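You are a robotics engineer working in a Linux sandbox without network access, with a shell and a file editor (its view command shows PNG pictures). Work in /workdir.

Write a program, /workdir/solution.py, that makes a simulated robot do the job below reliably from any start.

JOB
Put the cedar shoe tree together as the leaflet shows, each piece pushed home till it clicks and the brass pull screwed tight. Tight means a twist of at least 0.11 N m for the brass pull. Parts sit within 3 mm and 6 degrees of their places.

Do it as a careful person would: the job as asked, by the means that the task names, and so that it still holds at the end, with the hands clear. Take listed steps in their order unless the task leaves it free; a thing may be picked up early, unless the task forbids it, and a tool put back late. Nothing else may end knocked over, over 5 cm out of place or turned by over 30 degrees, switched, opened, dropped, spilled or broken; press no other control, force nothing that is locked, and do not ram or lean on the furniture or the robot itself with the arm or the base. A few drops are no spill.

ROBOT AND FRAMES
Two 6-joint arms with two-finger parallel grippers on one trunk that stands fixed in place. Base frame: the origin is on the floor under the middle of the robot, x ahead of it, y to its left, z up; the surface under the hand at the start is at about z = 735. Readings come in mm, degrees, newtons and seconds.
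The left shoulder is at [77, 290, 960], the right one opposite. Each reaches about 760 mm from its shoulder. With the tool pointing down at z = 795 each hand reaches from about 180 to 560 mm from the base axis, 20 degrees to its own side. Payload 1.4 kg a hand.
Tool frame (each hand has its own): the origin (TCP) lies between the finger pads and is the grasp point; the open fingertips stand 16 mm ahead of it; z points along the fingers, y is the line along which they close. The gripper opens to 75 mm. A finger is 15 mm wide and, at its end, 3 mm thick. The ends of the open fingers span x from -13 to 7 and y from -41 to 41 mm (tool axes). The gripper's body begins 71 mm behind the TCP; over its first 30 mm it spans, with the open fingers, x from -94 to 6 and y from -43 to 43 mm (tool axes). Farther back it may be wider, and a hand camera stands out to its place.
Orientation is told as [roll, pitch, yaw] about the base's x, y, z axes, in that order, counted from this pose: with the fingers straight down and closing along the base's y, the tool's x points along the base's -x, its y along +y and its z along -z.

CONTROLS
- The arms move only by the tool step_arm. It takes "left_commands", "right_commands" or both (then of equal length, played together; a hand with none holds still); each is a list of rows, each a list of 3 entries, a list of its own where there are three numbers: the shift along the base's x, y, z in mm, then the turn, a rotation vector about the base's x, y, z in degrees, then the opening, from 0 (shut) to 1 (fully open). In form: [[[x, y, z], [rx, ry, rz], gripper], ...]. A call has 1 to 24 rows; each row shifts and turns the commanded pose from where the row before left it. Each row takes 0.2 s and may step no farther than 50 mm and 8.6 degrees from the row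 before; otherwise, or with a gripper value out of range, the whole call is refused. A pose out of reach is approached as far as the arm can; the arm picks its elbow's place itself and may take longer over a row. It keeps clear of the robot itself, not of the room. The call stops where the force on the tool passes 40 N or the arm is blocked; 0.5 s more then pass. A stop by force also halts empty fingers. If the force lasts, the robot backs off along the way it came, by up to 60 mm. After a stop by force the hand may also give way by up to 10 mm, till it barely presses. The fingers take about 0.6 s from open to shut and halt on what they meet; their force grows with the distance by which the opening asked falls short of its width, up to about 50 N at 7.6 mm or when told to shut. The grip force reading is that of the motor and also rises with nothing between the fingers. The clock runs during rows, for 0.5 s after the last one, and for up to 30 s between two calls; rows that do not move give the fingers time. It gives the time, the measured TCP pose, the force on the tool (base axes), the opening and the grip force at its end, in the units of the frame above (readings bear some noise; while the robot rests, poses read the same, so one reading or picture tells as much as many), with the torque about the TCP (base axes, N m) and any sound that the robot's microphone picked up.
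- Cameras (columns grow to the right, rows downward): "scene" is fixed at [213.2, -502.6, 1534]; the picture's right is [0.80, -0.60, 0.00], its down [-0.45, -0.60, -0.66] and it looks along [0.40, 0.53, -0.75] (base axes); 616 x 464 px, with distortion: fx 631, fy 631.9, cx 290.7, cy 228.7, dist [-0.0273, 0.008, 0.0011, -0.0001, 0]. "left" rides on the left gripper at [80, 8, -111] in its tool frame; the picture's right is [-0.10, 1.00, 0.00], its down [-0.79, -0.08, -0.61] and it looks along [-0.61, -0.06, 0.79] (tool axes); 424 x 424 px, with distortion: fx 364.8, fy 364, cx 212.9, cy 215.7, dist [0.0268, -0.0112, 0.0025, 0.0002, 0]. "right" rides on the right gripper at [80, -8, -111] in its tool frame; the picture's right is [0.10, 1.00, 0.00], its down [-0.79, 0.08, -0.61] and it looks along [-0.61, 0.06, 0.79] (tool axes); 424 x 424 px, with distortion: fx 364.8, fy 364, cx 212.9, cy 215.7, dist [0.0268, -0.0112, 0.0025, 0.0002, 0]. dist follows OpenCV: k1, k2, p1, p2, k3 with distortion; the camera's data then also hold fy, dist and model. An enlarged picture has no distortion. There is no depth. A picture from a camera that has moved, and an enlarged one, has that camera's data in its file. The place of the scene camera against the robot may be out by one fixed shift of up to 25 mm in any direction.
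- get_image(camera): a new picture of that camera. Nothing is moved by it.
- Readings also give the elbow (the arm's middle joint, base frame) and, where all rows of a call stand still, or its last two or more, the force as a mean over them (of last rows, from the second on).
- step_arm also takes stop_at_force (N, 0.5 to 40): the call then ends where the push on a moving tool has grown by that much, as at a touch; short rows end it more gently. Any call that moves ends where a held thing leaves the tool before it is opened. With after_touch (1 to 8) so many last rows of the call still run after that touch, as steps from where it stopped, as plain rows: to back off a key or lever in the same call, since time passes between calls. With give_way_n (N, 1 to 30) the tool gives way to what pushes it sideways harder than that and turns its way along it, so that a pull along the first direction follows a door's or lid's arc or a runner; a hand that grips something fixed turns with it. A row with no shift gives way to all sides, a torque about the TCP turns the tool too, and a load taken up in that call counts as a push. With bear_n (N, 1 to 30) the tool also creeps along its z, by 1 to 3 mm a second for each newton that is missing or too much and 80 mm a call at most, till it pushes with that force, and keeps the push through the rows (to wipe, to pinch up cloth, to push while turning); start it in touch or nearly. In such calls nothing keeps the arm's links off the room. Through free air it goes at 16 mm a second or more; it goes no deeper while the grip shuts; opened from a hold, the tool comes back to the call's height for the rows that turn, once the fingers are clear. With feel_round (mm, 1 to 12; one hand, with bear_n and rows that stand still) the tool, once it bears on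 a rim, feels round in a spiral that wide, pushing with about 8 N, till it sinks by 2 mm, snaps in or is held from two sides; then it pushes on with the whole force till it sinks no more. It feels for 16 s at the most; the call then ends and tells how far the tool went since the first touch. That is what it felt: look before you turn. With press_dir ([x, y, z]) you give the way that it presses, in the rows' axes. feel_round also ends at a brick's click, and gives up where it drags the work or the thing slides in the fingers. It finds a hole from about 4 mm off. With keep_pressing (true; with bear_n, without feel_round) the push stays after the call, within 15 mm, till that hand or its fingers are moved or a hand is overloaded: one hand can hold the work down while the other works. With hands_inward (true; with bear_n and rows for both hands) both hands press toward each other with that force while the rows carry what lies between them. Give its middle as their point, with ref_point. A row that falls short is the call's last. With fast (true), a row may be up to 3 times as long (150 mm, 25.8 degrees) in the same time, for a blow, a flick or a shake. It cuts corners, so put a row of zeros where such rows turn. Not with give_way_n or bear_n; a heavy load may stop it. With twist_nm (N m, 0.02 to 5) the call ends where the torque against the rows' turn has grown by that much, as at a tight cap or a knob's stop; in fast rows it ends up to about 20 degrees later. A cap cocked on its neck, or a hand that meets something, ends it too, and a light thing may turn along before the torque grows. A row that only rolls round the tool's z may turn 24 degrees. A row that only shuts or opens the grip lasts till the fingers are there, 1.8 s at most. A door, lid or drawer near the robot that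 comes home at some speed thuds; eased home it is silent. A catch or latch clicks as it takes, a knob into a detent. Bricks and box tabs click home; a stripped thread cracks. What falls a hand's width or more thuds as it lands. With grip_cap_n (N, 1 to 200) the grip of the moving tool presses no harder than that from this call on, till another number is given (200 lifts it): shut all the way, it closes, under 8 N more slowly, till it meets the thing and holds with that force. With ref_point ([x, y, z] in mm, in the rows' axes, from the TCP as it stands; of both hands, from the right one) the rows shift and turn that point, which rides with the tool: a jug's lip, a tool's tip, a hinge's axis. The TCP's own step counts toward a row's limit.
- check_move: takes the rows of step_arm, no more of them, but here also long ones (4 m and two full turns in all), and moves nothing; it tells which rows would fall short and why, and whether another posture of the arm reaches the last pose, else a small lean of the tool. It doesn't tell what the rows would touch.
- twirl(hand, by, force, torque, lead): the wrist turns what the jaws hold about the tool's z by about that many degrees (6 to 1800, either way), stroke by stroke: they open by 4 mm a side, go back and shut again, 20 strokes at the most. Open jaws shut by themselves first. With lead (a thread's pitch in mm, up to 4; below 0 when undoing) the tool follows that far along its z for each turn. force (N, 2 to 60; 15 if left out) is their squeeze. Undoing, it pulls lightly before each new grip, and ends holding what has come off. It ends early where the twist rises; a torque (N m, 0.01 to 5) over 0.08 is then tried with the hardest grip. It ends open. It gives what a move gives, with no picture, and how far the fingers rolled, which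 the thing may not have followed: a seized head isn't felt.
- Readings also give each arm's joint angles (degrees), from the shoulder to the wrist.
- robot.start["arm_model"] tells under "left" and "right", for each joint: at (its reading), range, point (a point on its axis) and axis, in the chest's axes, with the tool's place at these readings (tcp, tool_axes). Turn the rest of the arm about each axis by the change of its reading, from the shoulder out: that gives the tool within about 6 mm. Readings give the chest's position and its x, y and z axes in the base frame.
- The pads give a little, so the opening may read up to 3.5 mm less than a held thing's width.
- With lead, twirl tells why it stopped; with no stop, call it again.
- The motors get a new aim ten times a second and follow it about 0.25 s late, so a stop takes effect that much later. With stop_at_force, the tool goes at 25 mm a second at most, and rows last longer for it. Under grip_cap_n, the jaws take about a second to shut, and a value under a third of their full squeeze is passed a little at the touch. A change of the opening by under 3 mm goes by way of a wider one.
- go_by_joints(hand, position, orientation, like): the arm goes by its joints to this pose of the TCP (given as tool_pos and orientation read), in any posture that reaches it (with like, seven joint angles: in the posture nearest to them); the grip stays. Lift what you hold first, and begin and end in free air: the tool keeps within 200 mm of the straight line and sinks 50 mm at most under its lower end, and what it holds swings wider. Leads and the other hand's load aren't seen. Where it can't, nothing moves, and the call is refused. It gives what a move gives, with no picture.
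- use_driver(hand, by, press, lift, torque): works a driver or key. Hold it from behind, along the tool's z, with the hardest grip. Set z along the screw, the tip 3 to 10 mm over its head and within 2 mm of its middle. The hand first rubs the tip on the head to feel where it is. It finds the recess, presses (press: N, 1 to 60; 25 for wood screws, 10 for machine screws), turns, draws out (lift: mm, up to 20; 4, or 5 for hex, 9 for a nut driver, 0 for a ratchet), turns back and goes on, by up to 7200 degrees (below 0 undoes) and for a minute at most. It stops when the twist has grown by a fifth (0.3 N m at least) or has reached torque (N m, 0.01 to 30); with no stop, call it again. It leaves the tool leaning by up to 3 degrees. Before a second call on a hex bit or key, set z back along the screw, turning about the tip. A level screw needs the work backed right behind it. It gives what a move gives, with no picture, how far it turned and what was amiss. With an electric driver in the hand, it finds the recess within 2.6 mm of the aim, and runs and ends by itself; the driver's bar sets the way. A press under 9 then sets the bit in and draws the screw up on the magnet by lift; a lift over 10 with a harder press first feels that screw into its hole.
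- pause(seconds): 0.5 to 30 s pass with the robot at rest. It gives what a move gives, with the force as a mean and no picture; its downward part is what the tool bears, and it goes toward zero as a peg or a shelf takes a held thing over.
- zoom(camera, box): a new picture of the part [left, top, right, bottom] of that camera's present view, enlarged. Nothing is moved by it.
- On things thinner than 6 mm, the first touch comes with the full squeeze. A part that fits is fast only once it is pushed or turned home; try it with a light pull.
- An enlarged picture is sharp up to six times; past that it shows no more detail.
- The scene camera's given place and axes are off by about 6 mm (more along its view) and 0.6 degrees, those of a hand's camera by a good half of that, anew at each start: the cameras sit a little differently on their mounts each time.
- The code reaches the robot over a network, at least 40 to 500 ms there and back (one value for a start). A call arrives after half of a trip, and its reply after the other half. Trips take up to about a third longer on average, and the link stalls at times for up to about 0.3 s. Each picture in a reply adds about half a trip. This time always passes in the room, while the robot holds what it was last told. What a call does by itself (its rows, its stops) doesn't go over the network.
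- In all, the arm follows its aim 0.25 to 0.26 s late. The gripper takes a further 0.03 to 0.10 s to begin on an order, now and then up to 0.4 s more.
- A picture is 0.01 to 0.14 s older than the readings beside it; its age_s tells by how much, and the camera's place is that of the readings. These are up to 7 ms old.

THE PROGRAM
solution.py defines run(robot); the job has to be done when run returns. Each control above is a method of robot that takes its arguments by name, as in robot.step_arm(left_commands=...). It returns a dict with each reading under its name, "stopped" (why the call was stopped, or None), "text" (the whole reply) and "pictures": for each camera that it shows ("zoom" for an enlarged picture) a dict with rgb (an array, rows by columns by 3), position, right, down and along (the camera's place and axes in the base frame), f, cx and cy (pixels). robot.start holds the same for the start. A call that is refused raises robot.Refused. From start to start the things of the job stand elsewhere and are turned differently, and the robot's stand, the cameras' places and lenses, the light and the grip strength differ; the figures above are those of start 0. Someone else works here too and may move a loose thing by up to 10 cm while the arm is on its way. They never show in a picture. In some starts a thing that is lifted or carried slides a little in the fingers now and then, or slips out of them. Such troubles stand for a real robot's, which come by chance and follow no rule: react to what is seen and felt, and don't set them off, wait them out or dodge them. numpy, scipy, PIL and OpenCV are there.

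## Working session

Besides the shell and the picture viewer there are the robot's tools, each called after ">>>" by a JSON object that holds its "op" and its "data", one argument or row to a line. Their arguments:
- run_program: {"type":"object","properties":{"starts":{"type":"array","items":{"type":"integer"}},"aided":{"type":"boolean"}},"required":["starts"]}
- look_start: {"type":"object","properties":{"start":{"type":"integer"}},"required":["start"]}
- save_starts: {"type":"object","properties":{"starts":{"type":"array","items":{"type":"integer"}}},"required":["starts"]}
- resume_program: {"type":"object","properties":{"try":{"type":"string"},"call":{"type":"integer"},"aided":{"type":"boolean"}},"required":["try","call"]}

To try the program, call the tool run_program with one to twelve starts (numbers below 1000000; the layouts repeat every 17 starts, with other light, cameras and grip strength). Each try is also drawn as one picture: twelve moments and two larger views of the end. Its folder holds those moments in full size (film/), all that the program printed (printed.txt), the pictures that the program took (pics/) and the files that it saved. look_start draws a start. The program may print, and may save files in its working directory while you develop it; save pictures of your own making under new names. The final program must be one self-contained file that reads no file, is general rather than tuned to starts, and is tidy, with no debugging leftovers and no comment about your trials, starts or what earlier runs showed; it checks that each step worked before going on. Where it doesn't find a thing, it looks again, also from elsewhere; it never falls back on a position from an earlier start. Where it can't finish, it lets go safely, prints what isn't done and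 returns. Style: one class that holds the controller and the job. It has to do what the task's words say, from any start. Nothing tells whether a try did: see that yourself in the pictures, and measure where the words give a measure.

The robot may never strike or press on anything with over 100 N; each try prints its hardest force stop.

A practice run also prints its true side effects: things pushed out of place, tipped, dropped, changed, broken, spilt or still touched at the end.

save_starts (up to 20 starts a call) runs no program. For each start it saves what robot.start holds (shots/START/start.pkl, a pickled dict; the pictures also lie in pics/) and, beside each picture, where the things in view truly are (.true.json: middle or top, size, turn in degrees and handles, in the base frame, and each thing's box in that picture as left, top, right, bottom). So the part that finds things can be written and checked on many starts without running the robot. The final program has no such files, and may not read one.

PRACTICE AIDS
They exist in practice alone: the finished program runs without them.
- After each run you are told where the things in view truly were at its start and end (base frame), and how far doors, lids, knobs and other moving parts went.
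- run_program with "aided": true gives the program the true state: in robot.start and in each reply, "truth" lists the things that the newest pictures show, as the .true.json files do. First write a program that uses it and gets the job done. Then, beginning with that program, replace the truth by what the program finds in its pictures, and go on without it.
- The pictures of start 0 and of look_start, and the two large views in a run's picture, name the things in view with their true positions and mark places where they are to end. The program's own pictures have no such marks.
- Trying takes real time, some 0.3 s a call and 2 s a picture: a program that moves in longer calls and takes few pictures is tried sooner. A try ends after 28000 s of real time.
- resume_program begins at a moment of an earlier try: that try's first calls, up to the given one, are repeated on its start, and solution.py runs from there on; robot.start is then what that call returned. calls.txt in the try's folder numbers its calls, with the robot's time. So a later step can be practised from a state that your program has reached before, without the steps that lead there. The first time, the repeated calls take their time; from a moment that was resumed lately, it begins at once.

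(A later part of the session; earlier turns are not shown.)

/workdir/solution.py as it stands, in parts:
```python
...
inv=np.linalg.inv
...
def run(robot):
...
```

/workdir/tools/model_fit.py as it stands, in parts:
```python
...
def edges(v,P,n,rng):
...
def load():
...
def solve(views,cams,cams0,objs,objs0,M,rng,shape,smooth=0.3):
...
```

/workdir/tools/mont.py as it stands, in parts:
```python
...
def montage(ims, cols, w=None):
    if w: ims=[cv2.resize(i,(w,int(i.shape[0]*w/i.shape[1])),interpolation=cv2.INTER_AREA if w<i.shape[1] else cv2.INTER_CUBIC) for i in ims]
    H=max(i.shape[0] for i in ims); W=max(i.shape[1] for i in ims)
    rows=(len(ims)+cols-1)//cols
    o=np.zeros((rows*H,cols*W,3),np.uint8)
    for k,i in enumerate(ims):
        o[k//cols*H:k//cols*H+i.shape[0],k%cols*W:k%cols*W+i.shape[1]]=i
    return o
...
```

View /workdir/scratch/a.png

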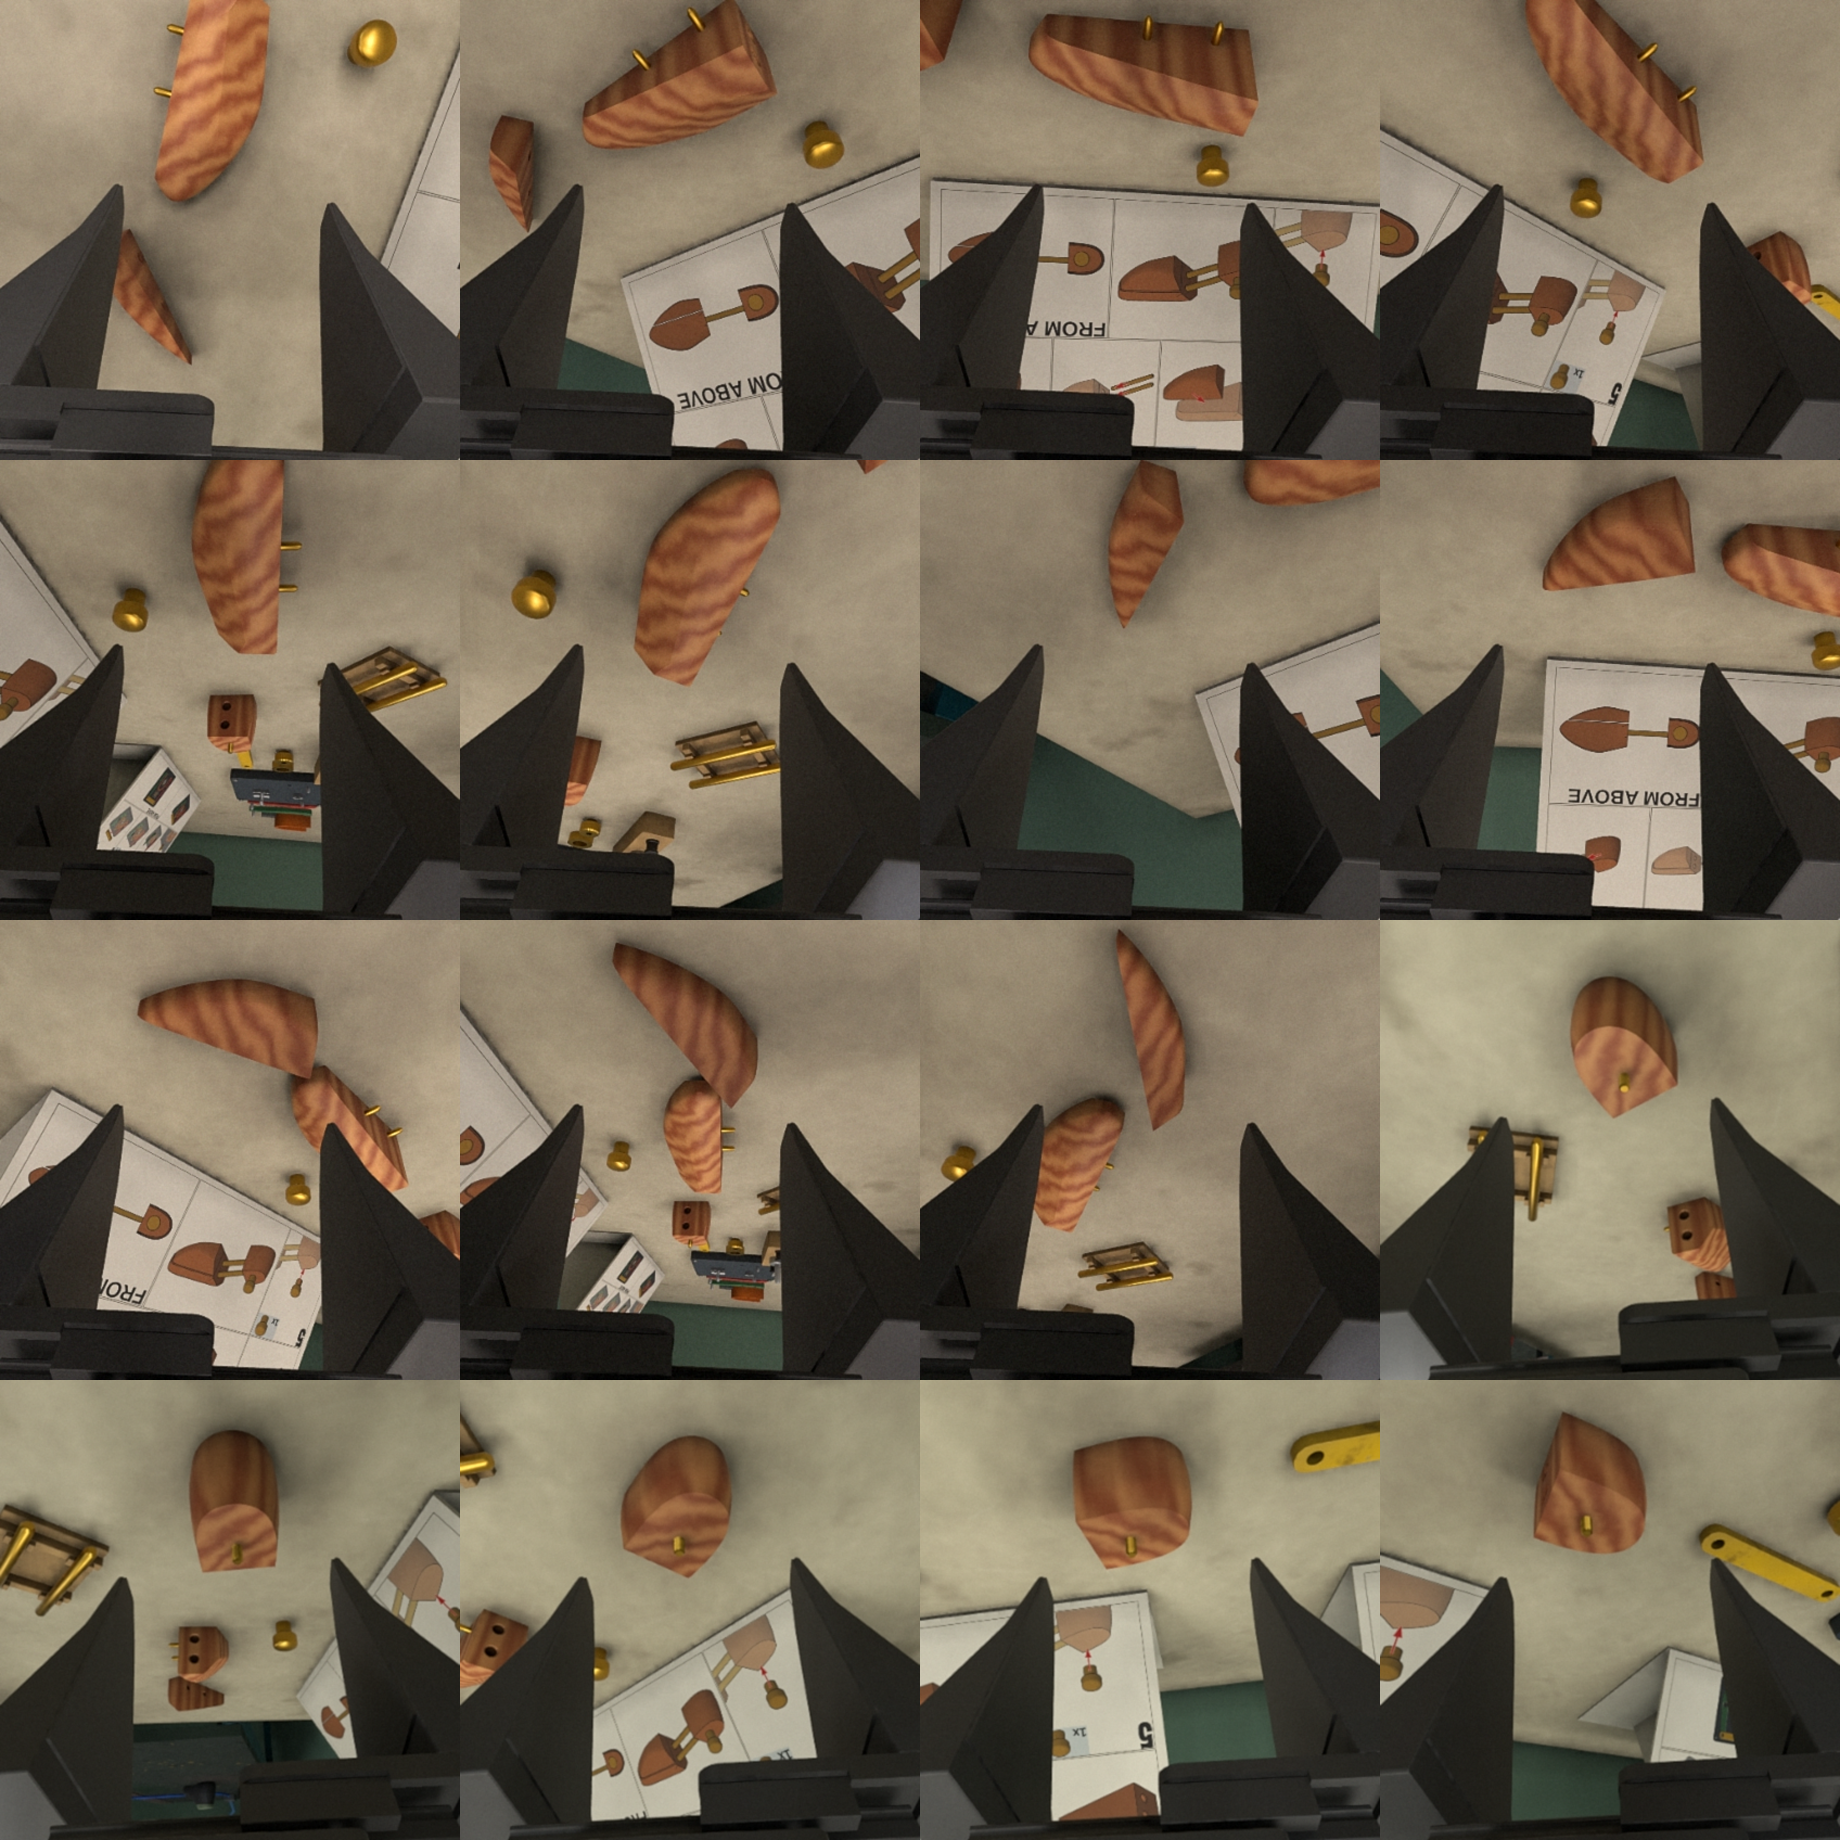

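```bash
cd /workdir && cat > src/00_head.py <<'E'
"""Puts the cedar shoe tree together: side wing, two tubes, heel block, brass pull.

The arms are soft and their readings are some degrees off, so every part is located by fitting
its outline in the hand cameras' pictures. One Kalman filter holds the parts' poses, the arms'
joint offsets and the cameras' mounts. Lengths are in mm, angles in degrees, forces in N.
"""
from types import SimpleNamespace as Record

import cv2
import numpy as np
from scipy.ndimage import gaussian_filter1d, map_coordinates
from scipy.spatial import ConvexHull
from scipy.spatial.transform import Rotation

TABLE = 735.0
FULL_GAP = 75.0
DOWN = np.diag([-1.0, 1.0, -1.0, 1.0])
JOINTS = [0, 1, 3, 4, 5, 6]
STIFFNESS = np.array([80.0, 80.0, 80.0, 10.0, 10.0, 10.0])  # N m per radian
FRICTION = np.array([0.22, 0.5, 0.4, 0.42, 0.22, 0.29])  # lag of a moving joint

# A finger's sections in the tool frame: z, front x, back x, inner y, outer y.
FINGER = np.array([[16, 3.5, -3.3, 0, 2.5], [15.3, 6.4, -5.3, 0, 2.7], [0, 6.5, -18.7, 0, 4],
                   [-12, 6.3, -29.6, 0.9, 7.7], [-20, 6.9, -34.8, 0.9, 10.5],
                   [-35, 6.8, -49.7, 1.7, 16.9], [-60, 7, -92, 1.5, 27]])

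# Corners of the wooden parts. Toe and wing share a frame: x runs from the rear face to the tip.
# The heel's x points out of its drilled face. All stand on z = 0.
E
cat > src/02_helpers.py <<'E'


def frame(shift=(0, 0, 0), turn=(0, 0, 0)):
    """A pose from a position and a rotation vector."""
    pose = np.eye(4)
    pose[:3, :3] = cv2.Rodrigues(np.radians(np.asarray(turn, float)))[0]
    pose[:3, 3] = shift
    return pose


def inverse(pose):
    return np.linalg.inv(pose)


def rotvec(matrix):
    return Rotation.from_matrix(matrix[:3, :3]).as_rotvec(degrees=True)


def twist(start, end):
    """Shift and turn from one pose to another, in the first one's axes."""
    step = inverse(start) @ end
    return np.r_[step[:3, 3], rotvec(step)]


def stride(start, end):
    """Shift and turn from one pose to another, in the base's axes."""
    return np.r_[end[:3, 3] - start[:3, 3], rotvec(end[:3, :3] @ start[:3, :3].T)]


def nudged(pose, step):
    return pose @ frame(step[:3], step[3:])


def shifted(pose, shift):
    return frame(shift) @ pose


def between(start, end, share):
    step = stride(start, end) * share
    pose = frame(turn=step[3:]) @ start
    pose[:3, 3] = start[:3, 3] + step[:3]
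    return pose


def apply(pose, points):
    return np.asarray(points, float) @ pose[:3, :3].T + pose[:3, 3]


def heading(pose):
    return np.degrees(np.arctan2(pose[1, 0], pose[0, 0]))


def on_table(x, y, yaw, level=0.0):
    return frame((x, y, TABLE + level), (0, 0, yaw))


def hand_pose(tip, yaw, lean=0.0, roll=0.0):
    """The tool with its fingertips at tip, its body toward yaw, leaning to its camera's side."""
    return (frame(tip, (0, 0, yaw)) @ frame(turn=(roll, 0, 0)) @ frame(turn=(0, -lean, 0))
            @ DOWN @ frame((0, 0, -16)))


def piece(points, material):
    """A convex solid with its corners and bounding planes."""
    hull = ConvexHull(points)
    planes = np.unique(hull.equations.round(4), axis=0)
    return Record(points=np.asarray(points, float)[hull.vertices], planes=planes,
                  material=material)


def carved(corners):
    return piece([[float(v) for v in c.split(",")] for c in corners.split()], "wood")


def turned(profile, pose=np.eye(4)):
    """A round brass piece from (z, radius) pairs."""
    angles = np.radians(np.arange(0, 360, 15))
    rings = [np.c_[r * np.cos(angles), r * np.sin(angles), z + 0 * angles] for z, r in profile]
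    return piece(apply(pose, np.vstack(rings)), "brass")


def gripper_pieces(gap):
    """Both fingertips first, then the rest of the fingers and the body."""
    levels = [np.array([[x, y + gap / 2, z] for x in (front, back) for y in (inner, outer)])
              for z, front, back, inner, outer in FINGER]
    spans = [levels[:3]] + [levels[i:i + 2] for i in range(2, len(levels) - 1)]
    fingers = [piece(np.vstack(span) * [1, side, 1], "dark") for span in spans for side in (1, -1)]
    body = [[x, y, z] for x in (-94, 8) for y in (-80, 80) for z in (-100, -58)]
    return fingers + [piece(body, "dark")]


def forward(arm, q):
    """Tool pose and Jacobian (per degree) at these joint angles."""
    pose, axes, points = np.eye(4), [], []
    for axis, point, angle in zip(arm.axes, arm.points, q - arm.zero):
        axes.append(pose[:3, :3] @ axis)
        points.append(apply(pose, point))
        joint = frame(turn=axis * angle)
        joint[:3, 3] = point - joint[:3, :3] @ point
        pose = pose @ joint
    pose = pose @ arm.zero_pose
    axes = np.array(axes)
    return pose, np.vstack([np.radians(np.cross(axes, pose[:3, 3] - points)).T, axes.T])


def joints_for(arm, goal, q, margin=0.0):
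    """Joint angles near q that give this tool pose, and by how much they miss it."""
    weight = np.array([1, 1, 1, 4, 4, 4.0])
    for _ in range(40):
        pose, jacobian = forward(arm, q)
        miss = stride(pose, goal) * weight
        if np.abs(miss).max() < 0.01:
            break
        jacobian = jacobian * weight[:, None]
        step = np.linalg.solve(jacobian.T @ jacobian + 0.03 * np.eye(6), jacobian.T @ miss)
        step *= min(1.0, 20 / np.abs(step).max())
        q = np.clip(q + step, arm.limits[:, 0] + margin, arm.limits[:, 1] - margin)
    return q, np.linalg.norm(miss)


def project(view, points):
    return points[:, :2] / np.maximum(points[:, 2:], 1.0) * view.focal + view.centre


def sample(image, pixels):
    return map_coordinates(image, [pixels[..., 1], pixels[..., 0]], order=1, mode="nearest")


def colour_maps(view, rgb, table):
    """Per material: a signal that falls across its edge, where it is, and where it is not."""
    red, green, blue = rgb.transpose(2, 0, 1)
    smooth = cv2.GaussianBlur(rgb, (0, 0), 0.8) + 6
    r, g, b = (smooth / table).transpose(2, 0, 1)
    ruddy, yellow = np.log(r / g), np.log(g / b)
    view.signal = {"wood": red - green * table[0] / table[1],
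                   "brass": green - blue * table[1] / table[2], "dark": -0.5 * red}
    view.inside = {"wood": (ruddy > 0.22) & (yellow < 0.55), "brass": yellow > 0.48,
                   "dark": (r < 0.55) & (ruddy < 0.2)}
    view.outside = {"wood": (ruddy < 0.12) & (yellow < 0.25), "brass": yellow < 0.42,
                    "dark": r > 0.55}
    view.murky = (g < 0.36) & (ruddy < 0.15) & (yellow < 0.25)


def outline(view, part, pose, spacing):
    """Points along a convex piece's outline (camera frame), with outward picture normals."""
    corners = apply(pose, part.points)
    corners = corners[corners[:, 2] > 12]
    if len(corners) < 4:
        return np.zeros((0, 3)), np.zeros((0, 2))
    pixels = project(view, corners)
    ring = cv2.convexHull(pixels.astype(np.float32), returnPoints=False)[:, 0]
    after = np.roll(ring, -1)
    sides = pixels[after] - pixels[ring]
    lengths = np.linalg.norm(sides, axis=1) + 1e-9
    ends = np.r_[0, np.cumsum(lengths)]
    along = np.arange(spacing / 2, ends[-1], spacing)
    side = np.searchsorted(ends, along) - 1
    share = ((along - ends[side]) / lengths[side])[:, None]
    first, second = corners[ring[side]], corners[after[side]]
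    near, far = (1 - share) / first[:, 2:], share / second[:, 2:]
    normals = sides[side][:, ::-1] * [1, -1] / lengths[side, None]
    return (first * near + second * far) / (near + far), normals


def covered(points, material, solids):
    """Which outline points lie behind a solid, or before one of their own material."""
    hidden = np.zeros(len(points), bool)
    for kind, planes in solids:
        slope = points @ planes[:, :3].T
        cut = -planes[:, 3] / np.where(np.abs(slope) < 1e-9, 1e-9, slope)
        enter = np.where(slope < 0, cut, 0).max(1)
        leave = np.where(slope > 0, cut, np.inf).min(1)
        hidden |= (enter < leave) & ((enter < 1) | (kind == material))
    return hidden


def solid(part, pose, margin):
    planes = part.planes @ inverse(pose)
    planes[:, 3] -= margin
    return part.material, planes


def find_edges(view, pixels, normals, material, reach):
    """Distance along each normal to the material's edge, and whether there is one."""
    steps = np.arange(-reach - 3, reach + 3.01, 0.5)
    track = pixels[:, None] + normals[:, None] * steps[None, :, None]
    fall = -gaussian_filter1d(sample(view.signal[material], track), 1.6, axis=1, order=1)
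    column, row = np.clip(track.round().astype(int), 0, view.size - 1).transpose(2, 0, 1)
    inside, outside = view.inside[material][row, column], view.outside[material][row, column]
    fitting = (inside[:, :-12] | inside[:, 2:-10]) & (outside[:, 12:] | outside[:, 10:-2])
    score = fall[:, 6:-6] * fitting * np.exp(-0.5 * (steps[6:-6] / reach) ** 2)
    best, index = score.argmax(1) + 6, np.arange(len(pixels))
    before, peak, after = fall[index, best - 1], fall[index, best], fall[index, best + 1]
    fine = np.clip(0.5 * (before - after) / np.minimum(before - 2 * peak + after, -1e-9), -1, 1)
    return steps[best] + 0.5 * fine, score.max(1) > 0.5
E
cat > src/03_core.py <<'E'


class ShoeTreeJob:
    """The controller (sensing, seeing, moving) and the steps of the job."""

    def __init__(self, robot):
        self.robot = robot
        self.left, self.right = self.arms = [self.make_arm("left", 0), self.make_arm("right", 12)]
        along_x = frame(turn=(0, 90, 0))
        tube = [turned([(-53.5, 3.4), (-52.3, 4.5), (52.3, 4.5), (53.5, 3.4)], along_x)]
        pull = [turned([(12, 8), (16, 12.5), (24.5, 12.5), (27.5, 8.5), (29, 3)]),
                turned([(0, 8), (12, 8)])]
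        self.things = []
        self.toe = self.make_thing("toe block", [carved(TOE_CORNERS)])
        self.wing = self.make_thing("side wing", [carved(WING_CORNERS)])
        self.heel = self.make_thing("heel block", [carved(HEEL_CORNERS)])
        self.tubes = [self.make_thing(name, tube, level=18.0, spin=3, yaws=range(0, 180, 6))
                      for name in ("first tube", "second tube")]
        self.pull = self.make_thing("brass pull", pull, spin=5, yaws=[0])
        arm_spread = [1.5, 2, 2, 2.5, 2.5, 2.5, 4, 3, 5, 0.3, 0.3, 0.3]
        self.cov = np.diag(np.r_[arm_spread, arm_spread, np.zeros(6 * len(self.things))] ** 2)
        self.clicks = 0
        self.sense(robot.start)
        for arm in self.arms:
            arm.command, arm.opening = arm.read, min(1.0, arm.gap / FULL_GAP)

    def make_arm(self, name, slot):
        start = self.robot.start
        model = start["arm_model"][name]
        chest = np.eye(4)
        chest[:3, :3], chest[:3, 3] = np.transpose(start["chest axes"]), start["chest position"]
        axes = np.array(model["axis"])[JOINTS] @ chest[:3, :3].T
        tool = Rotation.from_matrix(chest[:3, :3] @ np.transpose(model["tool_axes"]))
        return Record(name=name, slot=slot, zero=np.array(model["at"])[JOINTS],
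                      limits=np.array(model["range"])[JOINTS],
                      axes=axes / np.linalg.norm(axes, axis=1)[:, None],
                      points=apply(chest, np.array(model["point"])[JOINTS]),
                      zero_pose=frame(apply(chest, model["tcp"]), tool.as_rotvec(degrees=True)),
                      offsets=np.zeros(6), mount=np.zeros(6), sag=np.zeros(6), way=np.zeros(6),
                      q=None, table_colour=None)

    def make_thing(self, name, pieces, level=0.0, spin=None, yaws=range(0, 360, 12)):
        """level: height of its frame when lying; spin: the turn that its outline doesn't show."""
        corners = np.vstack([part.points for part in pieces])
        thing = Record(name=name, pieces=pieces, level=level, spin=spin, yaws=yaws, pose=None,
                       holder=None, slot=24 + 6 * len(self.things), middle=corners.mean(0))
        self.things.append(thing)
        return thing

    # ---- What is known: readings and the filter

    def sense(self, reply):
        """Takes in a reply's readings. The joint offsets grow less sure as an arm moves."""
        for arm in self.arms:
            turn = Rotation.from_euler("xyz", reply[arm.name + "_orientation"], degrees=True)
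            arm.read = frame(reply[arm.name + "_tool_pos"], turn.as_rotvec(degrees=True)) @ DOWN
            angles = np.array(reply[arm.name + "_joint angles"])[JOINTS]
            q = joints_for(arm, arm.read, angles, -5.0)[0]
            if arm.q is not None:
                moved = np.abs(q - arm.q)
                drift = 0.002 * moved + 0.0008 * moved.mean() + 0.01 * np.minimum(moved, 1.0)
                index = arm.slot + np.arange(6)
                self.cov[index, index] += drift
            arm.q, arm.gap = q, reply[arm.name + "_finger_gap"]
        self.clicks += "click" in reply["text"]
        return reply

    def tool(self, arm, change=None):
        """The true pose of an arm's tool."""
        extra = 0 if change is None else change[arm.slot:arm.slot + 6]
        return forward(arm, arm.q + arm.offsets + extra)[0]

    def where(self, thing, change=None):
        """The true pose of a thing in the base frame."""
        pose = thing.pose if change is None else nudged(thing.pose, change[thing.slot:][:6])
        return self.tool(thing.holder, change) @ pose if thing.holder else pose

    def camera(self, view, change=None):
        arm = view.arm
        mount = arm.mount + (0 if change is None else change[arm.slot + 6:arm.slot + 12])
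        return self.tool(arm, change) @ shifted(view.mount, mount[:3]) @ frame(turn=mount[3:])

    def seen_from(self, view, thing, change=None):
        """A thing's pose in the camera's frame; None stands for the camera's own gripper."""
        pose = self.where(thing, change) if thing else self.tool(view.arm, change)
        return inverse(self.camera(view, change)) @ pose

    def sensitivity(self, view, thing, change):
        """How that pose changes with the filter's state."""
        slots = set(range(view.arm.slot, view.arm.slot + 12))
        if thing:
            slots |= set(range(thing.slot, thing.slot + 6))
            if thing.holder:
                slots |= set(range(thing.holder.slot, thing.holder.slot + 6))
        pose, jacobian = self.seen_from(view, thing, change), np.zeros((6, len(change)))
        for slot in slots:
            probe = change.copy()
            probe[slot] += 0.01
            jacobian[:, slot] = twist(pose, self.seen_from(view, thing, probe)) / 0.01
        return pose, jacobian

    def absorb(self, view, thing, fit):
        """Updates the filter with a fitted outline."""
        change = np.zeros(len(self.cov))
        for _ in range(3):
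            pose, jacobian = self.sensitivity(view, thing, change)
            spread = jacobian @ self.cov @ jacobian.T + 0.12 ** 2 * np.eye(6)
            gain = self.cov @ jacobian.T @ np.linalg.inv(np.eye(6) + fit.weight @ spread)
            change = gain @ (fit.pull - fit.weight @ (twist(fit.pose, pose) - jacobian @ change))
        self.cov -= gain @ fit.weight @ jacobian @ self.cov
        self.cov = (self.cov + self.cov.T) / 2
        for arm in self.arms:
            arm.offsets = arm.offsets + change[arm.slot:arm.slot + 6]
            arm.mount = arm.mount + change[arm.slot + 6:arm.slot + 12]
        for other in self.things:
            if other.pose is not None:
                other.pose = nudged(other.pose, change[other.slot:other.slot + 6])

    def doubt(self, thing, shift, turn, afresh=False):
        """Allows that a thing has moved: along the table, or between the fingers."""
        block = slice(thing.slot, thing.slot + 6)
        if afresh:
            self.cov[block, :] = self.cov[:, block] = 0
        if thing.holder:
            to_thing = np.kron(np.eye(2), thing.pose[:3, :3].T)
            to_thing[:3, 3:] = np.radians(np.cross(thing.pose[:3, :3].T, thing.pose[:3, 3])) * -1
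            spread = to_thing * [shift, shift / 3, shift, turn / 2, turn, turn / 2]
        else:
            spread = np.diag([shift, shift, 0, 0, 0, turn])
        if thing.spin:
            spread[thing.spin] = 0
        self.cov[block, block] += spread @ spread.T

    def lay(self, thing, pose, shift=3.0, turn=3.0):
        """Notes that a thing lies on the table at about this pose."""
        thing.holder = None
        thing.pose = on_table(pose[0, 3], pose[1, 3], heading(pose), thing.level)
        self.doubt(thing, shift, turn, afresh=True)

    # ---- Seeing

    def picture(self, arm):
        picture = self.sense(self.robot.get_image(camera=arm.name))["pictures"][arm.name]
        rgb = picture["rgb"].astype(np.float32)
        view = Record(arm=arm, size=np.array(rgb.shape[1::-1]),
                      focal=np.array([picture["f"], picture.get("fy", picture["f"])]),
                      centre=np.array([picture["cx"], picture["cy"]]))
        lens = np.c_[np.r_[np.diag(view.focal), [[0, 0]]], np.r_[view.centre, 1]]
        grid = cv2.initUndistortRectifyMap(lens, np.array(picture.get("dist", np.zeros(5))), None,
                                           lens, rgb.shape[1::-1], cv2.CV_32FC1)
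        rgb = cv2.remap(rgb, *grid, cv2.INTER_CUBIC, borderMode=cv2.BORDER_REPLICATE).clip(0)
        axes = np.transpose([picture["right"], picture["down"], picture["along"]])
        view.mount = inverse(arm.read) @ frame(picture["position"], rotvec(axes))
        if arm.table_colour is None:
            arm.table_colour = np.median(rgb[20:170, 60:-60].reshape(-1, 3), axis=0) + 6
        colour_maps(view, rgb, arm.table_colour)
        view.grippers = [(hand, gripper_pieces(max(hand.gap, 0))) for hand in self.arms]
        return view

    def solids(self, view, apart_from):
        """All that may hide a thing, as (piece, pose in the camera's frame)."""
        back, found = inverse(self.camera(view)), []
        for thing in self.things:
            if thing is not apart_from and thing.pose is not None:
                found += [(part, back @ self.where(thing)) for part in thing.pieces]
        for hand, pieces in view.grippers:
            if apart_from or hand is not view.arm:
                found += [(part, back @ self.tool(hand)) for part in pieces]
        return found

    def measure(self, view, pieces, pose, reach, others):
        """Edge offsets (mm) along the visible outline, and how a change of pose moves them."""
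        rows, whole = [], 0
        for part in pieces:
            scale = max(apply(pose, part.points)[:, 2].mean(), 60) / view.focal[0]
            points, normals = outline(view, part, pose, max(2.0, 1.2 / scale))
            pixels = project(view, points)
            whole += len(points)
            keep = ((pixels > 5) & (pixels < view.size - 6)).all(1)
            siblings = [solid(other, pose, 0.3) for other in pieces if other is not part]
            keep[keep] = ~covered(points[keep], part.material, others + siblings)
            if not keep.any():
                continue
            points, normals, pixels = points[keep], normals[keep], pixels[keep]
            offsets, found = find_edges(view, pixels, normals, part.material,
                                        np.ceil(max(1.5, reach / scale)))
            column, row = (pixels + 2.5 * normals).round().astype(int).T
            scales = points[:, 2] / view.focal[0]
            outward = np.c_[normals, -(normals * points[:, :2]).sum(1) / points[:, 2]]
            outward = outward @ pose[:3, :3]
            lever = np.radians(np.cross(apply(inverse(pose), points), outward))
            table = np.c_[outward, lever, scales, offsets * scales, found]
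            rows.append(table[found | ~view.murky[row, column]])
        rows = np.vstack(rows) if rows else np.zeros((0, 9))
        return rows[:, :7], rows[:, 7], rows[:, 8] > 0, whole

    def fit(self, view, thing, start, spread, reach):
        """Fits an outline from a guessed pose; quality is the share of it that lies on edges."""
        pieces = thing.pieces if thing else dict((h.name, p) for h, p in view.grippers)[view.arm.name][:4]
        others = [solid(part, pose, 1.5) for part, pose in self.solids(view, thing)]
        prior = np.zeros((7, 7))
        prior[:6, :6], prior[6, 6] = np.linalg.inv(spread + 0.12 ** 2 * np.eye(6)), 1 / 0.3 ** 2
        state, reaches = np.zeros(7), [reach]
        while reaches[-1] > 0.8:
            reaches.append(reaches[-1] * 0.75)
        for reach in reaches + reaches[-1:] * 2:
            pose = nudged(start, state[:6])
            slopes, offsets, found, whole = self.measure(view, pieces, pose, reach, others)
            if found.sum() < 12:
                return Record(quality=0.0, shown=len(found) / max(whole, 1), count=len(found))
            pixel = slopes[:, 6]
            error = offsets - pixel * state[6]
            noise = np.hypot(np.hypot(0.25, 0.5 * pixel), 0.4 * reach)
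            weights = found / noise ** 2 / (1 + (2 * error / noise) ** 2)
            normal = slopes.T @ (slopes * weights[:, None])
            state += np.linalg.solve(normal + prior, slopes.T @ (weights * error) - prior @ state)
        pull = slopes.T @ (weights * offsets)
        lump = normal[:6, 6] / (normal[6, 6] + prior[6, 6])
        close = found & (np.abs(error) < np.maximum(0.45, 0.8 * pixel))
        strain = state @ prior @ state
        return Record(pose=pose, weight=normal[:6, :6] - np.outer(lump, normal[6, :6]),
                      pull=pull[:6] - lump * pull[6], shown=len(found) / whole, count=len(found),
                      quality=close.mean() - 0.01 * max(0.0, strain - 20))

    def track(self, view, thing):
        """Looks for a thing where it is expected. True: seen; False: not there; None: hidden."""
        pose, jacobian = self.sensitivity(view, thing, np.zeros(len(self.cov)))
        spread = jacobian @ self.cov @ jacobian.T
        sigma = np.sqrt(np.abs(np.diag(spread)))
        reach = np.clip(2 * (sigma[:3].max() + 0.8 * sigma[3:].max()), 2.0, 10.0)
        fit = self.fit(view, thing, pose, spread, reach)
        if fit.count < 25 or fit.shown < 0.2:
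            return None
        if fit.quality < 0.6:
            return False
        self.absorb(view, thing, fit)
        return True

    def guesses(self, view, thing):
        """Poses on the table at which a thing's shape covers patches of its colour, best first."""
        material, camera = thing.pieces[0].material, self.camera(view)
        mask = cv2.morphologyEx(view.inside[material].astype(np.uint8), cv2.MORPH_CLOSE,
                                np.ones((3, 3)))
        evidence = 2 * mask.astype(np.float32) - 1
        for part, pose in self.solids(view, thing):
            corners = apply(pose, part.points)
            if (corners[:, 2] > 12).all():
                hull = cv2.convexHull(project(view, corners).astype(np.int32))
                cv2.fillConvexPoly(evidence, hull, 0)
            elif part.material == "dark":
                evidence[view.murky] = 0

        def placed(pixel, yaw):
            ray = camera[:3, :3] @ np.r_[(pixel - view.centre) / view.focal, 1]
            drop = camera[2, 3] - TABLE - thing.level - thing.middle[2]
            spot = camera[:3, 3] + ray * drop / max(-ray[2], 0.1)
            return frame(spot, (0, 0, yaw)) @ frame(-thing.middle)

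        pad, found = 150, []
        padded = cv2.copyMakeBorder(evidence, pad, pad, pad, pad, cv2.BORDER_CONSTANT, value=0)
        _, _, boxes, middles = cv2.connectedComponentsWithStats((evidence > 0).astype(np.uint8))
        for (x, y, width, height, area), middle in zip(boxes[1:], middles[1:]):
            for yaw in thing.yaws if area > 60 else []:
                pose = inverse(camera) @ placed(middle, yaw)
                shapes = [project(view, apply(pose, part.points)) - middle for part in thing.pieces]
                half = int(np.abs(np.vstack(shapes)).max()) + 5
                if half > pad or pose[2, 3] > 750:
                    continue
                stamp = np.zeros((2 * half + 1, 2 * half + 1), np.float32)
                for shape in shapes:
                    hull = cv2.convexHull((8 * (shape + half)).astype(np.int32))
                    cv2.fillConvexPoly(stamp, hull, 1, shift=3)
                if area < 0.25 * stamp.sum():
                    continue
                rim = cv2.dilate(stamp, np.ones((7, 7))) - stamp
                window = padded[y + pad - half:y + height + pad + half,
                                x + pad - half:x + width + pad + half]
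                scores = cv2.matchTemplate(window, stamp / stamp.sum() - rim / rim.sum(),
                                           cv2.TM_CCORR)
                _, score, _, peak = cv2.minMaxLoc(scores)
                found.append((score, placed(np.add(peak, (x, y)), yaw)))
        found.sort(key=lambda guess: -guess[0])
        chosen = []
        for score, pose in found:
            gaps = [twist(pose @ frame(thing.middle), other @ frame(thing.middle))
                    for other in chosen]
            if score > 0.8 and all(np.hypot(*gap[:2]) > 15 or abs(gap[5]) > 15 for gap in gaps):
                chosen.append(pose)
        return chosen[:8]

    def detect(self, view, thing):
        """Looks for a thing anywhere on the table in this picture."""
        best, thing.holder, thing.pose = None, None, None
        for pose in self.guesses(view, thing):
            self.lay(thing, pose, 6.0, 8.0)
            start, jacobian = self.sensitivity(view, thing, np.zeros(len(self.cov)))
            fit = self.fit(view, thing, start, jacobian @ self.cov @ jacobian.T, 5.0)
            if fit.quality > 0.75 and fit.shown > 0.55 and (not best or fit.quality > best.quality):
                best = fit
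        thing.pose = None
        if best:
            self.lay(thing, self.camera(view) @ best.pose, 50.0, 20.0)
            self.absorb(view, thing, best)
        return bool(best)
E
cat > tools/build.sh <<'E'
#!/bin/sh
# usage: build.sh [dev files...]  -> solution.py
cd /workdir
cat src/00_head.py src/shapes.txt src/02_helpers.py src/03_core.py src/04_move.py src/05_job.py "$@" > ${OUT:-solution.py}
E
chmod +x tools/build.sh; touch src/04_move.py src/05_job.py
cat > tools/offline.py <<'E'
import sys,pickle,json,time,importlib.util,subprocess,os
import numpy as np,cv2
sys.path.insert(0,'tools'); from mont import montage
np.set_printoptions(suppress=True,linewidth=200,precision=1)
subprocess.run('tools/build.sh',env=dict(os.environ,OUT='scratch/sol.py'),check=True)
sys.path.insert(0,'scratch'); import sol; from sol import *
class Fake:
    def __init__(s,st): s.start=st; s.reply=st
    def get_image(s,camera): return s.reply
def draw(job,view,rgb,things,k=1):
    im=cv2.resize(np.ascontiguousarray(rgb[...,::-1]),None,fx=k,fy=k)
    for t in things:
        if t is not None and t.pose is None: continue
        pieces=t.pieces if t else [p for h,p in view.grippers if h is view.arm][0][:4]
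        for part in pieces:
            P,n=outline(view,part,job.seen_from(view,t),4)
            for p in project(view,P):
                if abs(p).max()<2000: cv2.circle(im,tuple(np.round(((p+.5)*k-.5)*4).astype(int)),3,(0,255,0) if t else (255,255,0),-1,cv2.LINE_AA,2)
    return im
E
cat > scratch/t1.py <<'E'
sys_path=__import__('sys').path.insert(0,'tools')
from offline import *
ims=[]
for s in map(int,sys.argv[1:]):
    st=pickle.load(open(f'shots/{s}/start.pkl','rb')); job=ShoeTreeJob(Fake(st))
    T={}
    for c in('scene','left','right'):
        for t in json.load(open(f'shots/{s}/pics/000_{c}.true.json'))['things']: T[t['name']]=t
    for arm in job.arms:
        if arm.read[1,3]<-400 or arm.read[1,3]>400: continue
        t0=time.time(); v=job.picture(arm); ok=job.track(v,None); out=[]
        for t in job.things:
            r=job.track(v,t) if t.pose is not None else job.detect(v,t)
            if r: out.append(t.name)
        print(s,arm.name,ok,arm.mount,arm.offsets,out,round(time.time()-t0,1))
        ims.append(draw(job,v,st['pictures'][arm.name]['rgb'],job.things+[None]))
cv2.imwrite('scratch/a.png',montage(ims,4,424))
E
python3 scratch/t1.py 0 2 5 10 11 12 13 15
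```

```text
0 left True [-2.6 -2.2 -0.1 -0.1 -0.1 -0.2] [ 0.  -0.6 -0.6 -1.4  0.9  0. ] ['heel block', 'first tube', 'second tube'] 1.6
0 right True [ 0.9 -2.2 -0.7 -0.  -0.  -0.2] [-1.1 -0.3 -0.7 -1.5 -3.4  1.6] ['toe block', 'side wing', 'first tube', 'second tube', 'brass pull'] 1.0
2 left True [-0.1 -4.7 -1.9 -0.1 -0.1  0. ] [ 0.1  0.4  0.4  1.2  2.1 -0.2] ['heel block'] 1.1
2 right True [ 6.5 -0.4 -3.3  0.   0.   0.2] [-0.9 -0.2  0.1  1.4 -1.3 -0.4] ['toe block', 'side wing', 'heel block', 'first tube'] 0.9
5 left True [ 7.2  1.3 -7.1  0.1  0.1  0.1] [ 0.  -0.4 -0.2  1.   0.5  0. ] ['side wing', 'heel block', 'first tube', 'second tube'] 1.7
5 right True [ 2.  -1.9 -4.4 -0.1  0.   0.1] [-0.5 -1.2  0.5 -0.1 -1.1  0.1] ['toe block', 'side wing', 'heel block', 'first tube', 'second tube', 'brass pull'] 0.6
10 left True [-0.8  0.4  4.6  0.   0.1 -0.1] [-0.  -0.4  0.   2.3 -0.5 -0. ] ['heel block', 'first tube', 'second tube'] 1.7
10 right True [-0.6 -2.9 -2.3 -0.  -0.1 -0. ] [-1.  -0.5  0.3  2.2 -1.3  1. ] ['toe block', 'side wing', 'first tube', 'second tube'] 0.8
11 left True [-3.3  3.9  4.2 -0.   0.1  0.2] [-0.1 -0.9 -0.8 -1.8 -1.3  0.1] ['heel block', 'first tube', 'second tube'] 1.5
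11 right True [-0.1 -0.7 -0.  -0.   0.   0.3] [ 0.5 -1.2 -0.2 -0.9  0.5 -1.5] ['toe block', 'side wing', 'heel block', 'first tube', 'second tube', 'brass pull'] 0.9
12 left True [-4.   0.6 -0.2 -0.   0.   0. ] [ 0.1  0.6  0.5  0.8  1.  -0.1] ['heel block'] 1.1
12 right True [ 0.   1.3  0.1  0.   0.  -0.1] [-0.1 -0.8 -0.5  0.8  0.1  0.2] ['toe block', 'side wing', 'first tube', 'brass pull'] 1.0
13 left True [-2.6  0.  -3.3 -0.1 -0.  -0.3] [ 0.2 -1.1 -0.8 -1.5  2.5 -0.3] ['side wing', 'heel block', 'first tube', 'second tube'] 1.3
13 right True [-0.  -0.7 -0.3 -0.   0.   0.2] [-0.  -0.6 -0.5 -1.2 -0.7 -0.1] ['toe block', 'brass pull'] 0.6
15 left True [-5.6 -4.1  3.3 -0.1 -0.1 -0.1] [ 0.1 -0.5 -0.3  0.5  0.7 -0.1] ['side wing', 'heel block', 'first tube', 'second tube'] 1.6
15 right True [ 8.4  2.  -1.4  0.   0.1 -0.1] [-0.3 -0.5  0.2 -0.6 -1.9 -1.6] ['toe block', 'side wing', 'heel block', 'first tube', 'second tube', 'brass pull'] 0.6
```

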